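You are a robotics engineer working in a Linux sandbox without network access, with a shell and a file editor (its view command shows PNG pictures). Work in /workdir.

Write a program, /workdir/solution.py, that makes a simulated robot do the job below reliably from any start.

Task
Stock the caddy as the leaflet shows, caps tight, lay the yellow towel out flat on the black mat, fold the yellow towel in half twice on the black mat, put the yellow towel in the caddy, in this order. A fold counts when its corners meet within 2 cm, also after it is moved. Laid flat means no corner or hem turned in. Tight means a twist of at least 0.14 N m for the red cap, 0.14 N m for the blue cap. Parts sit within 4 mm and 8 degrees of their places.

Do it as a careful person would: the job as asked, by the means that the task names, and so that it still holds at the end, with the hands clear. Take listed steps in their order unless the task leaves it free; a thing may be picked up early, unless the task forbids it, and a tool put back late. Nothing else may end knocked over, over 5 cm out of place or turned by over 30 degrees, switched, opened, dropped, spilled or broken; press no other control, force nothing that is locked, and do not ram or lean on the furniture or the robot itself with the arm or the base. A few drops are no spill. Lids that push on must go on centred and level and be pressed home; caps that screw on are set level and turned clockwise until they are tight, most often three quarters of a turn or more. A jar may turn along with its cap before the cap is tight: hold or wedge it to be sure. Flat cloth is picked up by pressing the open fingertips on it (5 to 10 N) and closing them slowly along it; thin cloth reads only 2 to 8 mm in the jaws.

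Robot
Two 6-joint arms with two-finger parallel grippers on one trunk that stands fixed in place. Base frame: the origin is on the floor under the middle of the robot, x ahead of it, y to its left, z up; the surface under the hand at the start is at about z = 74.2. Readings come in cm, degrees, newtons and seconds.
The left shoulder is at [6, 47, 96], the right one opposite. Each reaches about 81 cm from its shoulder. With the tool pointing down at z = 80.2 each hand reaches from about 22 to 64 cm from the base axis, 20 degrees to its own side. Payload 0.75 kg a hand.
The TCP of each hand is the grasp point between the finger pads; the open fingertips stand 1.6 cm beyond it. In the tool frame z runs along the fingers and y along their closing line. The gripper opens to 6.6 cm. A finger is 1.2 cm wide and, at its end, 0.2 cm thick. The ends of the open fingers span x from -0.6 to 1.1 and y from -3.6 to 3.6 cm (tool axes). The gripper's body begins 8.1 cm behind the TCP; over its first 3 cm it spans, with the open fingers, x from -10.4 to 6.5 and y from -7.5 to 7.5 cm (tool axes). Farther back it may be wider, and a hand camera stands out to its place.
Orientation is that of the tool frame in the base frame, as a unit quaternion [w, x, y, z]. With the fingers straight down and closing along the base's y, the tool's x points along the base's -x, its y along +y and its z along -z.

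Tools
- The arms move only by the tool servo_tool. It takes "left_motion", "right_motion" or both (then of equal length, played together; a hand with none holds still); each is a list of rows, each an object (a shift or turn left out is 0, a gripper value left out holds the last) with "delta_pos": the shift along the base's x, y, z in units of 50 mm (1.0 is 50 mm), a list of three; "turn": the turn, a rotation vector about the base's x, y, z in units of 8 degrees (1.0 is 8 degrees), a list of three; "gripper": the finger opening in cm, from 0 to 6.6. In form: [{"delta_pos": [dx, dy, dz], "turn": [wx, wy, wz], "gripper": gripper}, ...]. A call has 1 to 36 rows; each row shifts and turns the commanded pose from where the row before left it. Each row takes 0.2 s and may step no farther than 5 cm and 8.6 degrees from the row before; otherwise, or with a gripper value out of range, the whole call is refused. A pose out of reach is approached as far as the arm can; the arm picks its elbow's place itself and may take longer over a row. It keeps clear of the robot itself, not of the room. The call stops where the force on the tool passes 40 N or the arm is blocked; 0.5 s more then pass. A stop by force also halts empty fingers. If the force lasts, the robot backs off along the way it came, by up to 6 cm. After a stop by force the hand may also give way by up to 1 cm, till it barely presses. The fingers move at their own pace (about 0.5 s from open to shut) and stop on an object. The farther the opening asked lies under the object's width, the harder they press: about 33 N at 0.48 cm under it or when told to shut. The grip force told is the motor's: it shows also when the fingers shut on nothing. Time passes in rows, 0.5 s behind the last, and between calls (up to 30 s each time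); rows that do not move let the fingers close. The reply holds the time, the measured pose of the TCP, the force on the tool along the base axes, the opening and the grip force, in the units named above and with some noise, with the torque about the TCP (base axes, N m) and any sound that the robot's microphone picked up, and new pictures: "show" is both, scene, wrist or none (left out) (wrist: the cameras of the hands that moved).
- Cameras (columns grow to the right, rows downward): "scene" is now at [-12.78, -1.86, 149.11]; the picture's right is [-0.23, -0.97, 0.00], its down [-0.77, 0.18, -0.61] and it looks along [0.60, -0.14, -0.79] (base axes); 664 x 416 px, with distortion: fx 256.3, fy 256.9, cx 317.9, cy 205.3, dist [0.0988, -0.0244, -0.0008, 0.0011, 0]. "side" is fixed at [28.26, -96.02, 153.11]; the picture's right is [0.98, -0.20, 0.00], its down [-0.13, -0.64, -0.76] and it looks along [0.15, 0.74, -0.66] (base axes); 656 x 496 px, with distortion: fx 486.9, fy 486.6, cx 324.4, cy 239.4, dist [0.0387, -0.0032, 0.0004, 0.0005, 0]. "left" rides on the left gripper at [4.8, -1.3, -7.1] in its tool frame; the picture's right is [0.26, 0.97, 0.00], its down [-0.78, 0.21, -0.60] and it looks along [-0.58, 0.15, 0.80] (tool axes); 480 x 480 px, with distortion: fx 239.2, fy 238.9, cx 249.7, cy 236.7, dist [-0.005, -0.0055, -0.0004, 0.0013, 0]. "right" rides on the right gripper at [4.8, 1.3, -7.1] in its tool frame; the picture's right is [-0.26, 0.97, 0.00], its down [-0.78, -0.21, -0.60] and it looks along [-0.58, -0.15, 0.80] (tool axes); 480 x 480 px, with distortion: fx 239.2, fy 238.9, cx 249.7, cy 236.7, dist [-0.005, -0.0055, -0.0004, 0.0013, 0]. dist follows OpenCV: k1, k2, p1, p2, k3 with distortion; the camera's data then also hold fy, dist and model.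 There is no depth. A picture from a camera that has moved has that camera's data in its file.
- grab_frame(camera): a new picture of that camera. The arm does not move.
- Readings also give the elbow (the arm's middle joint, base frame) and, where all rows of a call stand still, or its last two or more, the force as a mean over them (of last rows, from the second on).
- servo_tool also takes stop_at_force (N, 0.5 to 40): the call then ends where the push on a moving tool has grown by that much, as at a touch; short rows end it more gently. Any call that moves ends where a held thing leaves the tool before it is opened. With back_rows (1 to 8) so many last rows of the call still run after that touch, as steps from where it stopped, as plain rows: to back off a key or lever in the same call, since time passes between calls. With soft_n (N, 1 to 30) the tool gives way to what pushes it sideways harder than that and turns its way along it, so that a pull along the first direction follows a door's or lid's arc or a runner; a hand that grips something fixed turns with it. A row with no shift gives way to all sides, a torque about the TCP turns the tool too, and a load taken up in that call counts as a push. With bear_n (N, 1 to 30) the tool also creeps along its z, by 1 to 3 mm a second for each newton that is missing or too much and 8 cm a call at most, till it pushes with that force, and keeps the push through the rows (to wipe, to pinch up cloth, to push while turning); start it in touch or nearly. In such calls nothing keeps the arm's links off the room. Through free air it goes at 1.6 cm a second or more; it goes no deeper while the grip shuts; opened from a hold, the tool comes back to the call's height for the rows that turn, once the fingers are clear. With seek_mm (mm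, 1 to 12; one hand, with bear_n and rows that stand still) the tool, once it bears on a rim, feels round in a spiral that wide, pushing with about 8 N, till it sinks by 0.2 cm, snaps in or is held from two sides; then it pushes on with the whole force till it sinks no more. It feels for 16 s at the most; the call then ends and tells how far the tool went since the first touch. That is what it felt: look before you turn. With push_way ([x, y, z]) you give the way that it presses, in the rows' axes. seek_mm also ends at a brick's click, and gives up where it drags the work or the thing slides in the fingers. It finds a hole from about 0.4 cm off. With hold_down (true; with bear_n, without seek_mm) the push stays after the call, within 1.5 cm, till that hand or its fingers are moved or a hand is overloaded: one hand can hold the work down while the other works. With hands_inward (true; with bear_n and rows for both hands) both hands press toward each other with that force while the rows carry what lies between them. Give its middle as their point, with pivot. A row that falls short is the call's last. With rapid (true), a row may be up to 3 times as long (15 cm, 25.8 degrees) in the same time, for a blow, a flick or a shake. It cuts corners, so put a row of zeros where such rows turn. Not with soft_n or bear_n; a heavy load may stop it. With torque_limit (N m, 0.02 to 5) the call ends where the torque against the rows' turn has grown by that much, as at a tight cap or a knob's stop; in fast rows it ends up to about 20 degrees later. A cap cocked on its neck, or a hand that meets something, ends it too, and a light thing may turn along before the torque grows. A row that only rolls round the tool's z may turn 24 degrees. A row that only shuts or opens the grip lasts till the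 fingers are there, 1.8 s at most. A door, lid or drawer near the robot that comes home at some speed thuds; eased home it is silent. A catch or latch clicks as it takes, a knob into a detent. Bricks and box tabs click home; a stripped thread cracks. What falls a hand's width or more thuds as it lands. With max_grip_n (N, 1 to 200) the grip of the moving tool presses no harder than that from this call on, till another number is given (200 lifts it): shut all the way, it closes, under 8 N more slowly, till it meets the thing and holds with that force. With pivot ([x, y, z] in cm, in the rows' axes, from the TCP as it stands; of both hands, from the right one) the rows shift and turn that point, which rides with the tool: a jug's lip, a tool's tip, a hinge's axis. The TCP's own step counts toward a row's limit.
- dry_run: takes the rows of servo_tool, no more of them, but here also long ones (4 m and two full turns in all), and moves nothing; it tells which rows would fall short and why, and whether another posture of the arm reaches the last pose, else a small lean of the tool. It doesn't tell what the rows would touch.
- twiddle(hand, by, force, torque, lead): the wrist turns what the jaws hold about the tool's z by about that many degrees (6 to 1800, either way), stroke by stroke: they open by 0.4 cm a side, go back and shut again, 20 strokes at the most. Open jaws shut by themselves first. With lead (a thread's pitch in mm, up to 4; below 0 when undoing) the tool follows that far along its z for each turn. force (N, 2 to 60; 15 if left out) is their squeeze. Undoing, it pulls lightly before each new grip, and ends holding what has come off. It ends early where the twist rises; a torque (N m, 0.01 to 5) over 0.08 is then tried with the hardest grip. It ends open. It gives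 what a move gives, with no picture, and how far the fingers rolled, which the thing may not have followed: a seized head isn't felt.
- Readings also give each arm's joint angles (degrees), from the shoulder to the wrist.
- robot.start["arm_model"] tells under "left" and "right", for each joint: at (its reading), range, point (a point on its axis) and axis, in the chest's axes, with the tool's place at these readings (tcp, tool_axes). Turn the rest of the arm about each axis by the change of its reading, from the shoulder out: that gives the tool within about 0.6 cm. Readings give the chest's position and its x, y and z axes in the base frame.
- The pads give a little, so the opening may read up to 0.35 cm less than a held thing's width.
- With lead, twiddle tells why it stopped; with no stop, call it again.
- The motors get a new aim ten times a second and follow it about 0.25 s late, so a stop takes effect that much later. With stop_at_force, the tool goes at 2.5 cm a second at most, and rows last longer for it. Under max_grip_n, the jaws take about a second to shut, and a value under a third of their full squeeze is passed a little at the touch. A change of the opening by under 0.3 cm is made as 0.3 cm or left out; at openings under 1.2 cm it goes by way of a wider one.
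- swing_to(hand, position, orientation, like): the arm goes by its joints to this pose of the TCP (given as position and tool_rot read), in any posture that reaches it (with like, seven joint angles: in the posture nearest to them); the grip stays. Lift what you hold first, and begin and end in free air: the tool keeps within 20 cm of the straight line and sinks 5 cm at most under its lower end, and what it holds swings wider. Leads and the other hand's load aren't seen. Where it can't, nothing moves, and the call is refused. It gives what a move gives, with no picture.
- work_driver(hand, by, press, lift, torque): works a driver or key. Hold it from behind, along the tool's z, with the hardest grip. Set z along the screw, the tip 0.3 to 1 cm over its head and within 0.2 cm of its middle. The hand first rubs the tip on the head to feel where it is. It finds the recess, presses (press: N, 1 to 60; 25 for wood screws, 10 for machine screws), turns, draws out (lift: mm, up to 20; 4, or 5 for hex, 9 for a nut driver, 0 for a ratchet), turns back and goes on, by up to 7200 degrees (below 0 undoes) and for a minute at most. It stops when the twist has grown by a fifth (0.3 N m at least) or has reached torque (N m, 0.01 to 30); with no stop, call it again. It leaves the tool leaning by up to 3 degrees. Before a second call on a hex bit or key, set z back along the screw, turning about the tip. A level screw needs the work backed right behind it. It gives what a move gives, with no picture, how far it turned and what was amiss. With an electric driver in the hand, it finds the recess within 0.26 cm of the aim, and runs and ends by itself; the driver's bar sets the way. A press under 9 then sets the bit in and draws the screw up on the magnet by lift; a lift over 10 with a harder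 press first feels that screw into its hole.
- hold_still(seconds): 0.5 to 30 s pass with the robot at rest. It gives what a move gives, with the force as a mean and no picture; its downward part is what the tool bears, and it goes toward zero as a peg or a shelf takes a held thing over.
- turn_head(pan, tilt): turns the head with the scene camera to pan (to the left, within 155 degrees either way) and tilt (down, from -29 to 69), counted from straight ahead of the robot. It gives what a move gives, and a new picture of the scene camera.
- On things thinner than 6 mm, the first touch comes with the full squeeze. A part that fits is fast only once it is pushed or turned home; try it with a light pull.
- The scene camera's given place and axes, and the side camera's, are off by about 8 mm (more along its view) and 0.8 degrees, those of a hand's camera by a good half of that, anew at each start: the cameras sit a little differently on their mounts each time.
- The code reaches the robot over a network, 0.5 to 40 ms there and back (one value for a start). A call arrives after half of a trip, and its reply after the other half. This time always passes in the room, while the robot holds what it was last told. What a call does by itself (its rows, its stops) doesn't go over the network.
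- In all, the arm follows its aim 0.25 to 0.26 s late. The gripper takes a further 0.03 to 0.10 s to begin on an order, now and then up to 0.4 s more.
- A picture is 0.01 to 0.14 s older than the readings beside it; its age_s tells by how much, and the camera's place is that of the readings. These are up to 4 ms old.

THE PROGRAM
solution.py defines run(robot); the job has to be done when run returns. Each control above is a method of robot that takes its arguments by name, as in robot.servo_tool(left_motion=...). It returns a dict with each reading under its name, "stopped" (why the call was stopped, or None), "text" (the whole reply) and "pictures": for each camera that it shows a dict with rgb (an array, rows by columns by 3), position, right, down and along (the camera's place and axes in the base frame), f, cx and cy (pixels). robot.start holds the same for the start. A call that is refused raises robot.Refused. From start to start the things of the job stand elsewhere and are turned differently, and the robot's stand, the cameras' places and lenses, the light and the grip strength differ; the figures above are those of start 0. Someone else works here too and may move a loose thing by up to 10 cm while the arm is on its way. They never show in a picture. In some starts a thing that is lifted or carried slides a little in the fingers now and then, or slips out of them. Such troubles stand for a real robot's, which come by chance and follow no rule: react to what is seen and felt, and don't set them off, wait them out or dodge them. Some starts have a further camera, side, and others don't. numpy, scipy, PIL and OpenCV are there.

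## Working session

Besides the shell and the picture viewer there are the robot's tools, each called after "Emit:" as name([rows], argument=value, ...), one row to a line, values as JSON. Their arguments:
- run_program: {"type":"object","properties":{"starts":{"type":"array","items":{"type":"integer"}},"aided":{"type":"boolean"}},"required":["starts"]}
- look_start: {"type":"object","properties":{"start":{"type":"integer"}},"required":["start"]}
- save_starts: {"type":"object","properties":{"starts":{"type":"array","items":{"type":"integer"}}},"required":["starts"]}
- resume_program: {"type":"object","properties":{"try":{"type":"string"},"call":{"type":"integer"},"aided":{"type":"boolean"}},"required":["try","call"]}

Start 0 reads:
clock: 0.0
left_position: [36.78, 30.94, 99.86]
left_tool_rot: [-0.005, 0.002, 1.0, 0.003]
left_ft_force: [0.4, 0.0, -0.1]
left_torque: [0.0, 0.04, 0.03]
left_grip_width: 6.6
left_finger_force: 0.1
left_joint angles: [27.6, -0.7, 0.0, 102.7, 0.0, 78.7, 27.3]
left_elbow: [10.98, 44.4, 126.09]
right_position: [34.93, -4.34, 95.58]
right_tool_rot: [-0.005, -0.002, 1.0, -0.008]
right_ft_force: [0.3, -0.2, -0.2]
right_torque: [0.04, 0.0, 0.0]
right_grip_width: 6.6
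right_finger_force: 0.1
right_joint angles: [55.9, 34.7, 0.0, 58.6, 0.0, 87.8, 55.6]
right_elbow: [18.3, -28.8, 117.31]
chest position: [-0.01, -0.01, 96.01]
chest axes: [[1.0, -0.0004, 0.0], [0.0004, 1.0, 0.0], [0.0, 0.0, 1.0]]
head pan, tilt: [-13.2, 52.1]
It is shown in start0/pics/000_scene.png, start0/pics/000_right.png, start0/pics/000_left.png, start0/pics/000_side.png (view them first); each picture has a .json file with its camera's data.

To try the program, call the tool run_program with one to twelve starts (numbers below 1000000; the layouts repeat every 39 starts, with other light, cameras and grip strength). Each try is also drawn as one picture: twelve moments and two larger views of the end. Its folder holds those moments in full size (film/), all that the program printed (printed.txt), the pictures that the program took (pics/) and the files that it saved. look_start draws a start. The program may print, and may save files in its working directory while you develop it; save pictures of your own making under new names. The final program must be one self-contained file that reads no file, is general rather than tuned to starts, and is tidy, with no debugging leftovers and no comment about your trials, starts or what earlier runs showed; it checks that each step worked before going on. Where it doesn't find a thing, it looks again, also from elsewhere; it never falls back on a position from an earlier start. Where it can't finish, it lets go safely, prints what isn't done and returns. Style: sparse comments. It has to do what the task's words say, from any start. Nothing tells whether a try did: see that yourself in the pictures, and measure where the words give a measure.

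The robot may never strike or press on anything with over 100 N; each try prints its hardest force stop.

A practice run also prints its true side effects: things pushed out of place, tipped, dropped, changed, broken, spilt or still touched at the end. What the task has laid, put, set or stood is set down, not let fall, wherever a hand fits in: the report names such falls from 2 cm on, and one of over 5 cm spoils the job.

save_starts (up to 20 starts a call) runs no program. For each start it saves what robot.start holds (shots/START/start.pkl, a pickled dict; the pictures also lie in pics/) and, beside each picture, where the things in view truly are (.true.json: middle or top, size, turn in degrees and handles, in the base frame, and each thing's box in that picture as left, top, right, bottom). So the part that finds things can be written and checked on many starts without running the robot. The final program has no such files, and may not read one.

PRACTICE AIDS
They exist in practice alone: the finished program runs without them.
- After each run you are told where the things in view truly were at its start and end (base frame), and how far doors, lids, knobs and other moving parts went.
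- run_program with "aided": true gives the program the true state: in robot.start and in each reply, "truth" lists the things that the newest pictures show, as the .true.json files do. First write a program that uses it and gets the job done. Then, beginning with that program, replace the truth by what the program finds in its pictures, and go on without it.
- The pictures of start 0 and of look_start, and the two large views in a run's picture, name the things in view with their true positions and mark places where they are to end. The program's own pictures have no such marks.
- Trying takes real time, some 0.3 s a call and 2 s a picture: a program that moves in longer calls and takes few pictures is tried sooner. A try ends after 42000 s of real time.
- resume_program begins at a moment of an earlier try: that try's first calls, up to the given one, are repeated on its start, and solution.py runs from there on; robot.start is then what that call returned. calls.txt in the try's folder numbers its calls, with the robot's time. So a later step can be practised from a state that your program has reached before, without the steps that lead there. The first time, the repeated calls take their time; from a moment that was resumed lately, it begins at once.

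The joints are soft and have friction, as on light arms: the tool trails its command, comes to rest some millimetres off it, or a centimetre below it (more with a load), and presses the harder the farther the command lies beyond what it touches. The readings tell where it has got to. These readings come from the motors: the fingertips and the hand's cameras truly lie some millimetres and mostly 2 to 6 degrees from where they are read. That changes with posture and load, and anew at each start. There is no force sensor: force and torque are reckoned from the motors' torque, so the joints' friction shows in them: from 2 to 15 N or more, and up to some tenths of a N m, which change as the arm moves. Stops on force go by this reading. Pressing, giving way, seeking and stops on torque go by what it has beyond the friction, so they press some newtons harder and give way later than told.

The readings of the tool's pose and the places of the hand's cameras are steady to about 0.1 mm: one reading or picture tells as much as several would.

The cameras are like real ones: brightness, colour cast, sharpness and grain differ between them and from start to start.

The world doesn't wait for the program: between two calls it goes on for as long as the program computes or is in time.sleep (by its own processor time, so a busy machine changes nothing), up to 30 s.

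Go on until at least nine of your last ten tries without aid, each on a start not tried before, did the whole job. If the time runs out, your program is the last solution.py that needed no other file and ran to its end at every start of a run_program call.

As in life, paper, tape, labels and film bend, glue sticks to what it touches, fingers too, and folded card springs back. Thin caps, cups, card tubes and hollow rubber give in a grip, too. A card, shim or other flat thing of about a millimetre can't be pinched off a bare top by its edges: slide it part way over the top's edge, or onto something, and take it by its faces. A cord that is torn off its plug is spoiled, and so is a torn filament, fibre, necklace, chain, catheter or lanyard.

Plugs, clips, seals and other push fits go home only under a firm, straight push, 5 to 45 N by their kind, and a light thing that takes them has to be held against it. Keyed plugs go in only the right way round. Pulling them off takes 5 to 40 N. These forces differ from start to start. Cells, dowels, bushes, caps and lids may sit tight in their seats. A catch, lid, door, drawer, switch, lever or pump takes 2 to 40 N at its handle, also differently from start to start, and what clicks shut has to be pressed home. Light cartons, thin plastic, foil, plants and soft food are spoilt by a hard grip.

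```bash
cd /workdir; ls -laR . | head -100; cat start0/pics/*.json; nproc; free -g; python3 -V; pip list 2>/dev/null | head -100
```

```text
.:
total 16
drwxr-xr-x  4 agent agent 4096 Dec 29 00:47 .
drwxr-xr-x 22 root  root  4096 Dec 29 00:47 ..
drwxr-xr-x  2 agent agent 4096 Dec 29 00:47 pics
drwxr-xr-x  3 agent agent 4096 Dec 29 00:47 start0

./pics:
total 8
drwxr-xr-x 2 agent agent 4096 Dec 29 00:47 .
drwxr-xr-x 4 agent agent 4096 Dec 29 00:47 ..

./start0:
total 12
drwxr-xr-x 3 agent agent 4096 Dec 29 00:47 .
drwxr-xr-x 4 agent agent 4096 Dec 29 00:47 ..
drwxr-xr-x 2 agent agent 4096 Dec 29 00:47 pics

./start0/pics:
total 1376
drwxr-xr-x 2 agent agent   4096 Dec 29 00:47 .
drwxr-xr-x 3 agent agent   4096 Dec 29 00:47 ..
-rw-r--r-- 1 agent agent    275 Jan  1  1970 000_left.json
-rw-r--r-- 1 agent agent 275525 Jan  1  1970 000_left.png
-rw-r--r-- 1 agent agent    276 Jan  1  1970 000_right.json
-rw-r--r-- 1 agent agent 304379 Jan  1  1970 000_right.png
-rw-r--r-- 1 agent agent    275 Jan  1  1970 000_scene.json
-rw-r--r-- 1 agent agent 389953 Jan  1  1970 000_scene.png
-rw-r--r-- 1 agent agent    274 Jan  1  1970 000_side.json
-rw-r--r-- 1 agent agent 404560 Jan  1  1970 000_side.png
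{"position": [32.07, 29.58, 106.98], "right": [-0.2528, 0.9675, 0.0063], "down": [0.7816, 0.2004, 0.5906], "along": [0.5702, 0.1543, -0.8069], "f": 239.2, "cx": 249.7, "cy": 236.7, "fy": 238.9, "dist": [-0.005, -0.0055, -0.0004, 0.0013, 0], "model": "radial", "age_s": 0.048}{"position": [30.33, -2.89, 102.68], "right": [0.2528, 0.9673, -0.0186], "down": [0.7819, -0.193, 0.5927], "along": [0.5698, -0.1644, -0.8052], "f": 239.2, "cx": 249.7, "cy": 236.7, "fy": 238.9, "dist": [-0.005, -0.0055, -0.0004, 0.0013, 0], "model": "radial", "age_s": 0.052}{"position": [-12.78, -1.86, 149.11], "right": [-0.2295, -0.9733, 0.0], "down": [-0.7682, 0.1812, -0.614], "along": [0.5976, -0.1409, -0.7893], "f": 256.3, "cx": 317.9, "cy": 205.3, "fy": 256.9, "dist": [0.0988, -0.0244, -0.0008, 0.0011, 0], "model": "radial", "age_s": 0.05}{"position": [28.26, -96.02, 153.11], "right": [0.9795, -0.2014, 0.0], "down": [-0.132, -0.6421, -0.7552], "along": [0.1521, 0.7397, -0.6556], "f": 486.9, "cx": 324.4, "cy": 239.4, "fy": 486.6, "dist": [0.0387, -0.0032, 0.0004, 0.0005, 0], "model": "radial", "age_s": 0.095}2
               total        used        free      shared  buff/cache   available
Mem:               3           0           3           0           0           3
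Swap:              0           0           0
Python 3.13.15
```

View /workdir/start0/pics/000_scene.png

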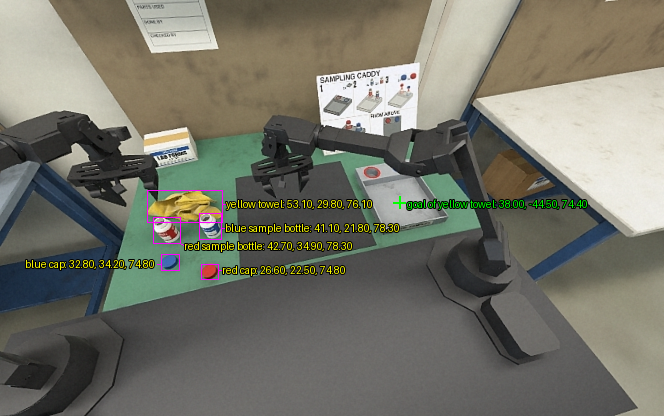

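View /workdir/start0/pics/000_right.png

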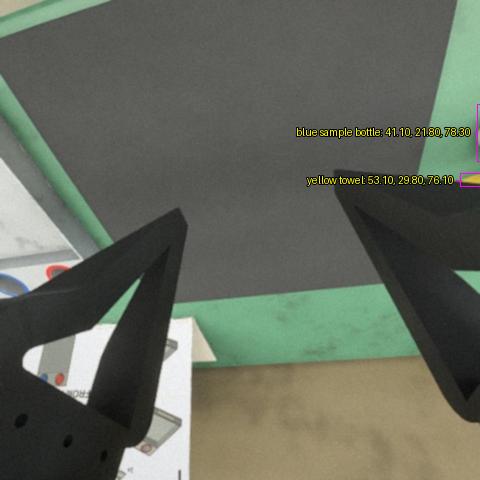

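View /workdir/start0/pics/000_left.png

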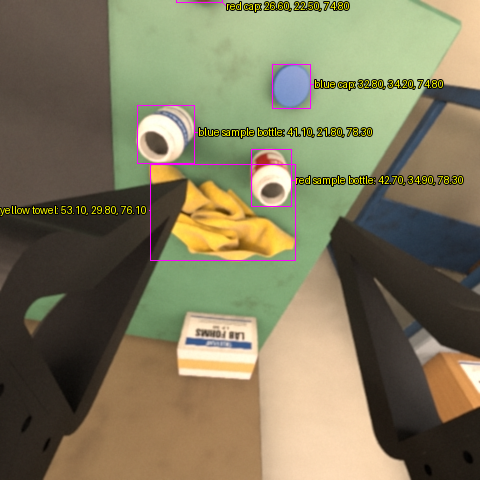

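View /workdir/start0/pics/000_side.png

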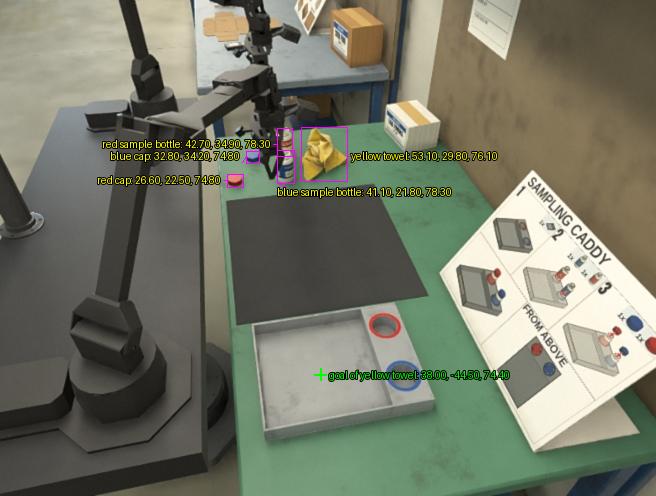

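Emit:
save_starts(starts=[0,1,2,3,4,5,6,7,8,9,10,11,12,13,14,15,16,17,18,19])

```text
shots/0: start.pkl, pics/000_scene.true.json, pics/000_right.true.json, pics/000_left.true.json, pics/000_side.true.json
shots/1: start.pkl, pics/000_scene.true.json, pics/000_right.true.json, pics/000_left.true.json, pics/000_side.true.json
shots/2: start.pkl, pics/000_scene.true.json, pics/000_right.true.json, pics/000_left.true.json, pics/000_side.true.json
shots/3: start.pkl, pics/000_scene.true.json, pics/000_right.true.json, pics/000_left.true.json, pics/000_side.true.json
shots/4: start.pkl, pics/000_scene.true.json, pics/000_right.true.json, pics/000_left.true.json, pics/000_side.true.json
shots/5: start.pkl, pics/000_scene.true.json, pics/000_right.true.json, pics/000_left.true.json, pics/000_side.true.json
shots/6: start.pkl, pics/000_scene.true.json, pics/000_right.true.json, pics/000_left.true.json, pics/000_side.true.json
shots/7: start.pkl, pics/000_scene.true.json, pics/000_right.true.json, pics/000_left.true.json, pics/000_side.true.json
shots/8: start.pkl, pics/000_scene.true.json, pics/000_right.true.json, pics/000_left.true.json, pics/000_side.true.json
shots/9: start.pkl, pics/000_scene.true.json, pics/000_right.true.json, pics/000_left.true.json, pics/000_side.true.json
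shots/10: start.pkl, pics/000_scene.true.json, pics/000_right.true.json, pics/000_left.true.json, pics/000_side.true.json
shots/11: start.pkl, pics/000_scene.true.json, pics/000_right.true.json, pics/000_left.true.json, pics/000_side.true.json
shots/12: start.pkl, pics/000_scene.true.json, pics/000_right.true.json, pics/000_left.true.json, pics/000_side.true.json
shots/13: start.pkl, pics/000_scene.true.json, pics/000_right.true.json, pics/000_left.true.json, pics/000_side.true.json
shots/14: start.pkl, pics/000_scene.true.json, pics/000_right.true.json, pics/000_left.true.json, pics/000_side.true.json
shots/15: start.pkl, pics/000_scene.true.json, pics/000_right.true.json, pics/000_left.true.json, pics/000_side.true.json
shots/16: start.pkl, pics/000_scene.true.json, pics/000_right.true.json, pics/000_left.true.json, pics/000_side.true.json
shots/17: start.pkl, pics/000_scene.true.json, pics/000_right.true.json, pics/000_left.true.json, pics/000_side.true.json
shots/18: start.pkl, pics/000_scene.true.json, pics/000_right.true.json, pics/000_left.true.json, pics/000_side.true.json
shots/19: start.pkl, pics/000_scene.true.json, pics/000_right.true.json, pics/000_left.true.json, pics/000_side.true.json
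```

```bash
cd /workdir; python3 -c "
import numpy, scipy, cv2, PIL
print(numpy.__version__, scipy.__version__, cv2.__version__, PIL.__version__)
"; python3 -c "import matplotlib" ; python3 -c "import mujoco"; ls /workdir; df -h /workdir
```

```text
2.3.5 1.16.1 4.12.0 12.3.0
pics
shots
start0
Filesystem      Size  Used Avail Use% Mounted on
/dev/vda        252G  1.4G   80G   2% /Traceback (most recent call last):
  File "<string>", line 1, in <module>
    import matplotlib
ModuleNotFoundError: No module named 'matplotlib'
```

Emit:
save_starts(starts=[20,21,22,23,24,25,26,27,28,29,30,31,32,33,34,35,36,37,38,39])

```text
shots/20: start.pkl, pics/000_scene.true.json, pics/000_right.true.json, pics/000_left.true.json, pics/000_side.true.json
shots/21: start.pkl, pics/000_scene.true.json, pics/000_right.true.json, pics/000_left.true.json, pics/000_side.true.json
shots/22: start.pkl, pics/000_scene.true.json, pics/000_right.true.json, pics/000_left.true.json, pics/000_side.true.json
shots/23: start.pkl, pics/000_scene.true.json, pics/000_right.true.json, pics/000_left.true.json, pics/000_side.true.json
shots/24: start.pkl, pics/000_scene.true.json, pics/000_right.true.json, pics/000_left.true.json, pics/000_side.true.json
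shots/25: start.pkl, pics/000_scene.true.json, pics/000_right.true.json, pics/000_left.true.json, pics/000_side.true.json
shots/26: start.pkl, pics/000_scene.true.json, pics/000_right.true.json, pics/000_left.true.json, pics/000_side.true.json
shots/27: start.pkl, pics/000_scene.true.json, pics/000_right.true.json, pics/000_left.true.json, pics/000_side.true.json
shots/28: start.pkl, pics/000_scene.true.json, pics/000_right.true.json, pics/000_left.true.json, pics/000_side.true.json
shots/29: start.pkl, pics/000_scene.true.json, pics/000_right.true.json, pics/000_left.true.json, pics/000_side.true.json
shots/30: start.pkl, pics/000_scene.true.json, pics/000_right.true.json, pics/000_left.true.json, pics/000_side.true.json
shots/31: start.pkl, pics/000_scene.true.json, pics/000_right.true.json, pics/000_left.true.json, pics/000_side.true.json
shots/32: start.pkl, pics/000_scene.true.json, pics/000_right.true.json, pics/000_left.true.json, pics/000_side.true.json
shots/33: start.pkl, pics/000_scene.true.json, pics/000_right.true.json, pics/000_left.true.json, pics/000_side.true.json
shots/34: start.pkl, pics/000_scene.true.json, pics/000_right.true.json, pics/000_left.true.json, pics/000_side.true.json
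shots/35: start.pkl, pics/000_scene.true.json, pics/000_right.true.json, pics/000_left.true.json, pics/000_side.true.json
shots/36: start.pkl, pics/000_scene.true.json, pics/000_right.true.json, pics/000_left.true.json, pics/000_side.true.json
shots/37: start.pkl, pics/000_scene.true.json, pics/000_right.true.json, pics/000_left.true.json, pics/000_side.true.json
shots/38: start.pkl, pics/000_scene.true.json, pics/000_right.true.json, pics/000_left.true.json, pics/000_side.true.json
shots/39: start.pkl, pics/000_scene.true.json, pics/000_right.true.json, pics/000_left.true.json, pics/000_side.true.json
```

```bash
cd /workdir; ls -R shots/0; for f in shots/0/pics/*.true.json; do echo $f; cat $f; echo; done; python3 -c "
import pickle
d=pickle.load(open('shots/0/start.pkl','rb'))
import pprint
for k,v in d.items():
    if k=='pictures':
        for c,p in v.items():
            print(c,{a:(b.shape if hasattr(b,'shape') and b.ndim==3 else b) for a,b in p.items()})
    else:
        print(k,repr(v))
"
```

```text
shots/0:
pics
start.pkl

shots/0/pics:
000_left.json
000_left.png
000_left.true.json
000_right.json
000_right.png
000_right.true.json
000_scene.json
000_scene.png
000_scene.true.json
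000_side.json
000_side.png
000_side.true.json
shots/0/pics/000_left.true.json
{"time_s": 0.0, "things": [{"name": "red sample bottle", "centre": [42.7, 34.9, 78.3], "size": [4.8, 4.8, 8.6], "yaw": 135.0, "tilt": 0, "foot_top_z": [74.0, 82.6], "box": [251, 149, 291, 206]}, {"name": "blue sample bottle", "centre": [41.1, 21.8, 78.3], "size": [4.8, 4.8, 8.6], "yaw": -28.0, "tilt": 0, "foot_top_z": [74.0, 82.6], "box": [137, 105, 194, 163]}, {"name": "red cap", "centre": [26.6, 22.5, 74.8], "size": [4.2, 4.2, 1.6], "yaw": 170.0, "tilt": 0, "foot_top_z": [74.0, 75.6], "box": [176, -22, 222, 2]}, {"name": "blue cap", "centre": [32.8, 34.2, 74.8], "size": [4.2, 4.2, 1.6], "yaw": -126.0, "tilt": 0, "foot_top_z": [74.0, 75.6], "box": [272, 64, 310, 108]}, {"name": "yellow towel", "centre": [53.1, 29.8, 76.1], "corners": [[47.2, 19.0, 74.1], [60.9, 27.5, 74.7], [55.8, 44.0, 74.1], [52.6, 42.9, 75.6]], "top_z": 80.7, "own_corners": [[47.7, 30.5, 74.1], [47.2, 19.0, 74.1], [52.9, 20.0, 75.8], [55.8, 44.0, 74.1]], "lies_open": 0.2, "box": [150, 164, 295, 260]}, {"name": "black mat", "top": [44.5, -8.0, 74.2], "size": [44.0, 42.0], "yaw": -90.0}, {"name": "caddy", "top": [38.0, -44.5, 74.4], "size": [21.6, 21.6], "yaw": -90.0}]}
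shots/0/pics/000_right.true.json
{"time_s": 0.0, "things": [{"name": "red sample bottle", "centre": [42.7, 34.9, 78.3], "size": [4.8, 4.8, 8.6], "yaw": 135.0, "tilt": 0, "foot_top_z": [74.0, 82.6]}, {"name": "blue sample bottle", "centre": [41.1, 21.8, 78.3], "size": [4.8, 4.8, 8.6], "yaw": -28.0, "tilt": 0, "foot_top_z": [74.0, 82.6], "box": [477, 104, 510, 161]}, {"name": "red cap", "centre": [26.6, 22.5, 74.8], "size": [4.2, 4.2, 1.6], "yaw": 170.0, "tilt": 0, "foot_top_z": [74.0, 75.6]}, {"name": "blue cap", "centre": [32.8, 34.2, 74.8], "size": [4.2, 4.2, 1.6], "yaw": -126.0, "tilt": 0, "foot_top_z": [74.0, 75.6]}, {"name": "yellow towel", "centre": [53.1, 29.8, 76.1], "corners": [[47.2, 19.0, 74.1], [60.9, 27.5, 74.7], [55.8, 44.0, 74.1], [52.6, 42.9, 75.6]], "top_z": 80.7, "own_corners": [[47.7, 30.5, 74.1], [47.2, 19.0, 74.1], [52.9, 20.0, 75.8], [55.8, 44.0, 74.1]], "lies_open": 0.2, "box": [460, 173, 510, 186]}, {"name": "black mat", "top": [44.5, -8.0, 74.2], "size": [44.0, 42.0], "yaw": -90.0}, {"name": "caddy", "top": [38.0, -44.5, 74.4], "size": [21.6, 21.6], "yaw": -90.0}]}
shots/0/pics/000_scene.true.json
{"time_s": 0.0, "things": [{"name": "red sample bottle", "centre": [42.7, 34.9, 78.3], "size": [4.8, 4.8, 8.6], "yaw": 135.0, "tilt": 0, "foot_top_z": [74.0, 82.6], "box": [153, 217, 180, 243]}, {"name": "blue sample bottle", "centre": [41.1, 21.8, 78.3], "size": [4.8, 4.8, 8.6], "yaw": -28.0, "tilt": 0, "foot_top_z": [74.0, 82.6], "box": [199, 213, 221, 239]}, {"name": "red cap", "centre": [26.6, 22.5, 74.8], "size": [4.2, 4.2, 1.6], "yaw": 170.0, "tilt": 0, "foot_top_z": [74.0, 75.6], "box": [201, 264, 218, 279]}, {"name": "blue cap", "centre": [32.8, 34.2, 74.8], "size": [4.2, 4.2, 1.6], "yaw": -126.0, "tilt": 0, "foot_top_z": [74.0, 75.6], "box": [161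, 254, 179, 270]}, {"name": "yellow towel", "centre": [53.1, 29.8, 76.1], "corners": [[47.2, 19.0, 74.1], [60.9, 27.5, 74.7], [55.8, 44.0, 74.1], [52.6, 42.9, 75.6]], "top_z": 80.7, "own_corners": [[47.7, 30.5, 74.1], [47.2, 19.0, 74.1], [52.9, 20.0, 75.8], [55.8, 44.0, 74.1]], "lies_open": 0.2, "box": [147, 190, 222, 222]}, {"name": "black mat", "top": [44.5, -8.0, 74.2], "size": [44.0, 42.0], "yaw": -90.0}, {"name": "caddy", "top": [38.0, -44.5, 74.4], "size": [21.6, 21.6], "yaw": -90.0}]}
shots/0/pics/000_side.true.json
{"time_s": 0.0, "things": [{"name": "red sample bottle", "centre": [42.7, 34.9, 78.3], "size": [4.8, 4.8, 8.6], "yaw": 135.0, "tilt": 0, "foot_top_z": [74.0, 82.6], "box": [277, 128, 292, 156]}, {"name": "blue sample bottle", "centre": [41.1, 21.8, 78.3], "size": [4.8, 4.8, 8.6], "yaw": -28.0, "tilt": 0, "foot_top_z": [74.0, 82.6], "box": [277, 150, 294, 183]}, {"name": "red cap", "centre": [26.6, 22.5, 74.8], "size": [4.2, 4.2, 1.6], "yaw": 170.0, "tilt": 0, "foot_top_z": [74.0, 75.6], "box": [227, 174, 243, 187]}, {"name": "blue cap", "centre": [32.8, 34.2, 74.8], "size": [4.2, 4.2, 1.6], "yaw": -126.0, "tilt": 0, "foot_top_z": [74.0, 75.6], "box": [246, 151, 259, 163]}, {"name": "yellow towel", "centre": [53.1, 29.8, 76.1], "corners": [[47.2, 19.0, 74.1], [60.9, 27.5, 74.7], [55.8, 44.0, 74.1], [52.6, 42.9, 75.6]], "top_z": 80.7, "own_corners": [[47.7, 30.5, 74.1], [47.2, 19.0, 74.1], [52.9, 20.0, 75.8], [55.8, 44.0, 74.1]], "lies_open": 0.2, "box": [301, 127, 347, 181]}, {"name": "black mat", "top": [44.5, -8.0, 74.2], "size": [44.0, 42.0], "yaw": -90.0}, {"name": "caddy", "top": [38.0, -44.5, 74.4], "size": [21.6, 21.6], "yaw": -90.0}]}
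stopped None
text 'clock: 0.0\nleft_position: [36.78, 30.94, 99.86]\nleft_tool_rot: [-0.005, 0.002, 1.0, 0.003]\nleft_ft_force: [0.4, 0.0, -0.1]\nleft_torque: [0.0, 0.04, 0.03]\nleft_grip_width: 6.6\nleft_finger_force: 0.1\nleft_joint angles: [27.6, -0.7, 0.0, 102.7, 0.0, 78.7, 27.3]\nleft_elbow: [10.98, 44.4, 126.09]\nright_position: [34.93, -4.34, 95.58]\nright_tool_rot: [-0.005, -0.002, 1.0, -0.008]\nright_ft_force: [0.3, -0.2, -0.2]\nright_torque: [0.04, 0.0, 0.0]\nright_grip_width: 6.6\nright_finger_force: 0.1\nright_joint angles: [55.9, 34.7, 0.0, 58.6, 0.0, 87.8, 55.6]\nright_elbow: [18.3, -28.8, 117.31]\nchest position: [-0.01, -0.01, 96.01]\nchest axes: [[1.0, -0.0004, 0.0], [0.0004, 1.0, 0.0], [0.0, 0.0, 1.0]]\nhead pan, tilt: [-13.2, 52.1]'
clock 0.0
left_position [36.78, 30.94, 99.86]
left_tool_rot [-0.005, 0.002, 1.0, 0.003]
left_ft_force [0.4, 0.0, -0.1]
left_torque [0.0, 0.04, 0.03]
left_grip_width 6.6
left_finger_force 0.1
left_joint angles [27.6, -0.7, 0.0, 102.7, 0.0, 78.7, 27.3]
left_elbow [10.98, 44.4, 126.09]
right_position [34.93, -4.34, 95.58]
right_tool_rot [-0.005, -0.002, 1.0, -0.008]
right_ft_force [0.3, -0.2, -0.2]
right_torque [0.04, 0.0, 0.0]
right_grip_width 6.6
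right_finger_force 0.1
right_joint angles [55.9, 34.7, 0.0, 58.6, 0.0, 87.8, 55.6]
right_elbow [18.3, -28.8, 117.31]
chest position [-0.01, -0.01, 96.01]
chest axes [[1.0, -0.0004, 0.0], [0.0004, 1.0, 0.0], [0.0, 0.0, 1.0]]
head pan, tilt [-13.2, 52.1]
scene {'position': array([-12.78,  -1.86, 149.11]), 'right': array([-0.2295, -0.9733,  0.    ]), 'down': array([-0.7682,  0.1812, -0.614 ]), 'along': array([ 0.5976, -0.1409, -0.7893]), 'f': 256.3, 'cx': 317.9, 'cy': 205.3, 'fy': 256.9, 'dist': array([ 0.0988, -0.0244, -0.0008,  0.0011,  0.    ]), 'model': 'radial', 'age_s': 0.05, 'rgb': (416, 664, 3)}
right {'position': array([ 30.33,  -2.89, 102.68]), 'right': array([ 0.2528,  0.9673, -0.0186]), 'down': array([ 0.7819, -0.193 ,  0.5927]), 'along': array([ 0.5698, -0.1644, -0.8052]), 'f': 239.2, 'cx': 249.7, 'cy': 236.7, 'fy': 238.9, 'dist': array([-0.005 , -0.0055, -0.0004,  0.0013,  0.    ]), 'model': 'radial', 'age_s': 0.052, 'rgb': (480, 480, 3)}
left {'position': array([ 32.07,  29.58, 106.98]), 'right': array([-0.2528,  0.9675,  0.0063]), 'down': array([0.7816, 0.2004, 0.5906]), 'along': array([ 0.5702,  0.1543, -0.8069]), 'f': 239.2, 'cx': 249.7, 'cy': 236.7, 'fy': 238.9, 'dist': array([-0.005 , -0.0055, -0.0004,  0.0013,  0.    ]), 'model': 'radial', 'age_s': 0.048, 'rgb': (480, 480, 3)}
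side {'position': array([ 28.26, -96.02, 153.11]), 'right': array([ 0.9795, -0.2014,  0.    ]), 'down': array([-0.132 , -0.6421, -0.7552]), 'along': array([ 0.1521,  0.7397, -0.6556]), 'f': 486.9, 'cx': 324.4, 'cy': 239.4, 'fy': 486.6, 'dist': array([ 0.0387, -0.0032,  0.0004,  0.0005,  0.    ]), 'model': 'radial', 'age_s': 0.095, 'rgb': (496, 656, 3)}
arm_model {'left': {'at': [27.55, -0.71, 0.0, 102.71, 0.0, 78.68, 27.35], 'range': [[-175.0, 175.0], [-104.0, 70.0], [0.0, 0.0], [2.0, 178.0], [-175.0, 175.0], [-105.0, 126.0], [-175.0, 175.0]], 'point': [[6.0, 47.0, -4.81], [6.0, 47.0, 0.0], [6.0, 47.0, 0.0], [10.95, 44.42, 30.07], [28.29, 35.37, 25.91], [36.97, 30.85, 23.83], [36.86, 30.9, 13.36]], 'axis': [[0.0, 0.0, -1.0], [0.4625, 0.8866, 0.0], [0.0, 0.0, 0.0], [0.4625, 0.8866, 0.0], [-0.8672, 0.4524, 0.2079], [0.4625, 0.8866, -0.0001], [0.0105, -0.0054, 0.9999]], 'slides': [False, False, False, False, False, False, False], 'tcp': [36.76, 30.95, 3.86], 'tool_axes': [[-0.9999, 0.0028, 0.0097], [0.0028, 1.0, 0.0054], [-0.0097, 0.0054, -0.9999]]}, 'right': {'at': [55.86, 34.71, 0.0, 58.59, 0.02, 87.79, 55.61], 'range': [[-175.0, 175.0], [-104.0, 70.0], [0.0, 0.0], [2.0, 178.0], [-175.0, 175.0], [-105.0, 126.0], [-175.0, 175.0]], 'point': [[6.0, -47.0, -4.8], [6.0, -47.0, 0.0], [6.0, -47.0, 0.0], [18.33, -28.81, 21.27], [29.54, -12.28, 20.12], [35.14, -4.02, 19.55], [35.03, -4.18, 9.07]], 'axis': [[0.0, 0.0, 1.0], [-0.8277, 0.5612, 0.0], [0.0, 0.0, 0.0], [-0.8277, 0.5612, 0.0], [0.5603, 0.8263, -0.0575], [-0.8277, 0.5612, 0.0004], [-0.0109, -0.0154, -0.9998]], 'slides': [False, False, False, False, False, False, False], 'tcp': [34.93, -4.33, -0.42], 'tool_axes': [[-0.9999, -0.0034, 0.0102], [-0.0036, 0.9999, -0.0154], [-0.0102, -0.0154, -0.9998]]}}
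```

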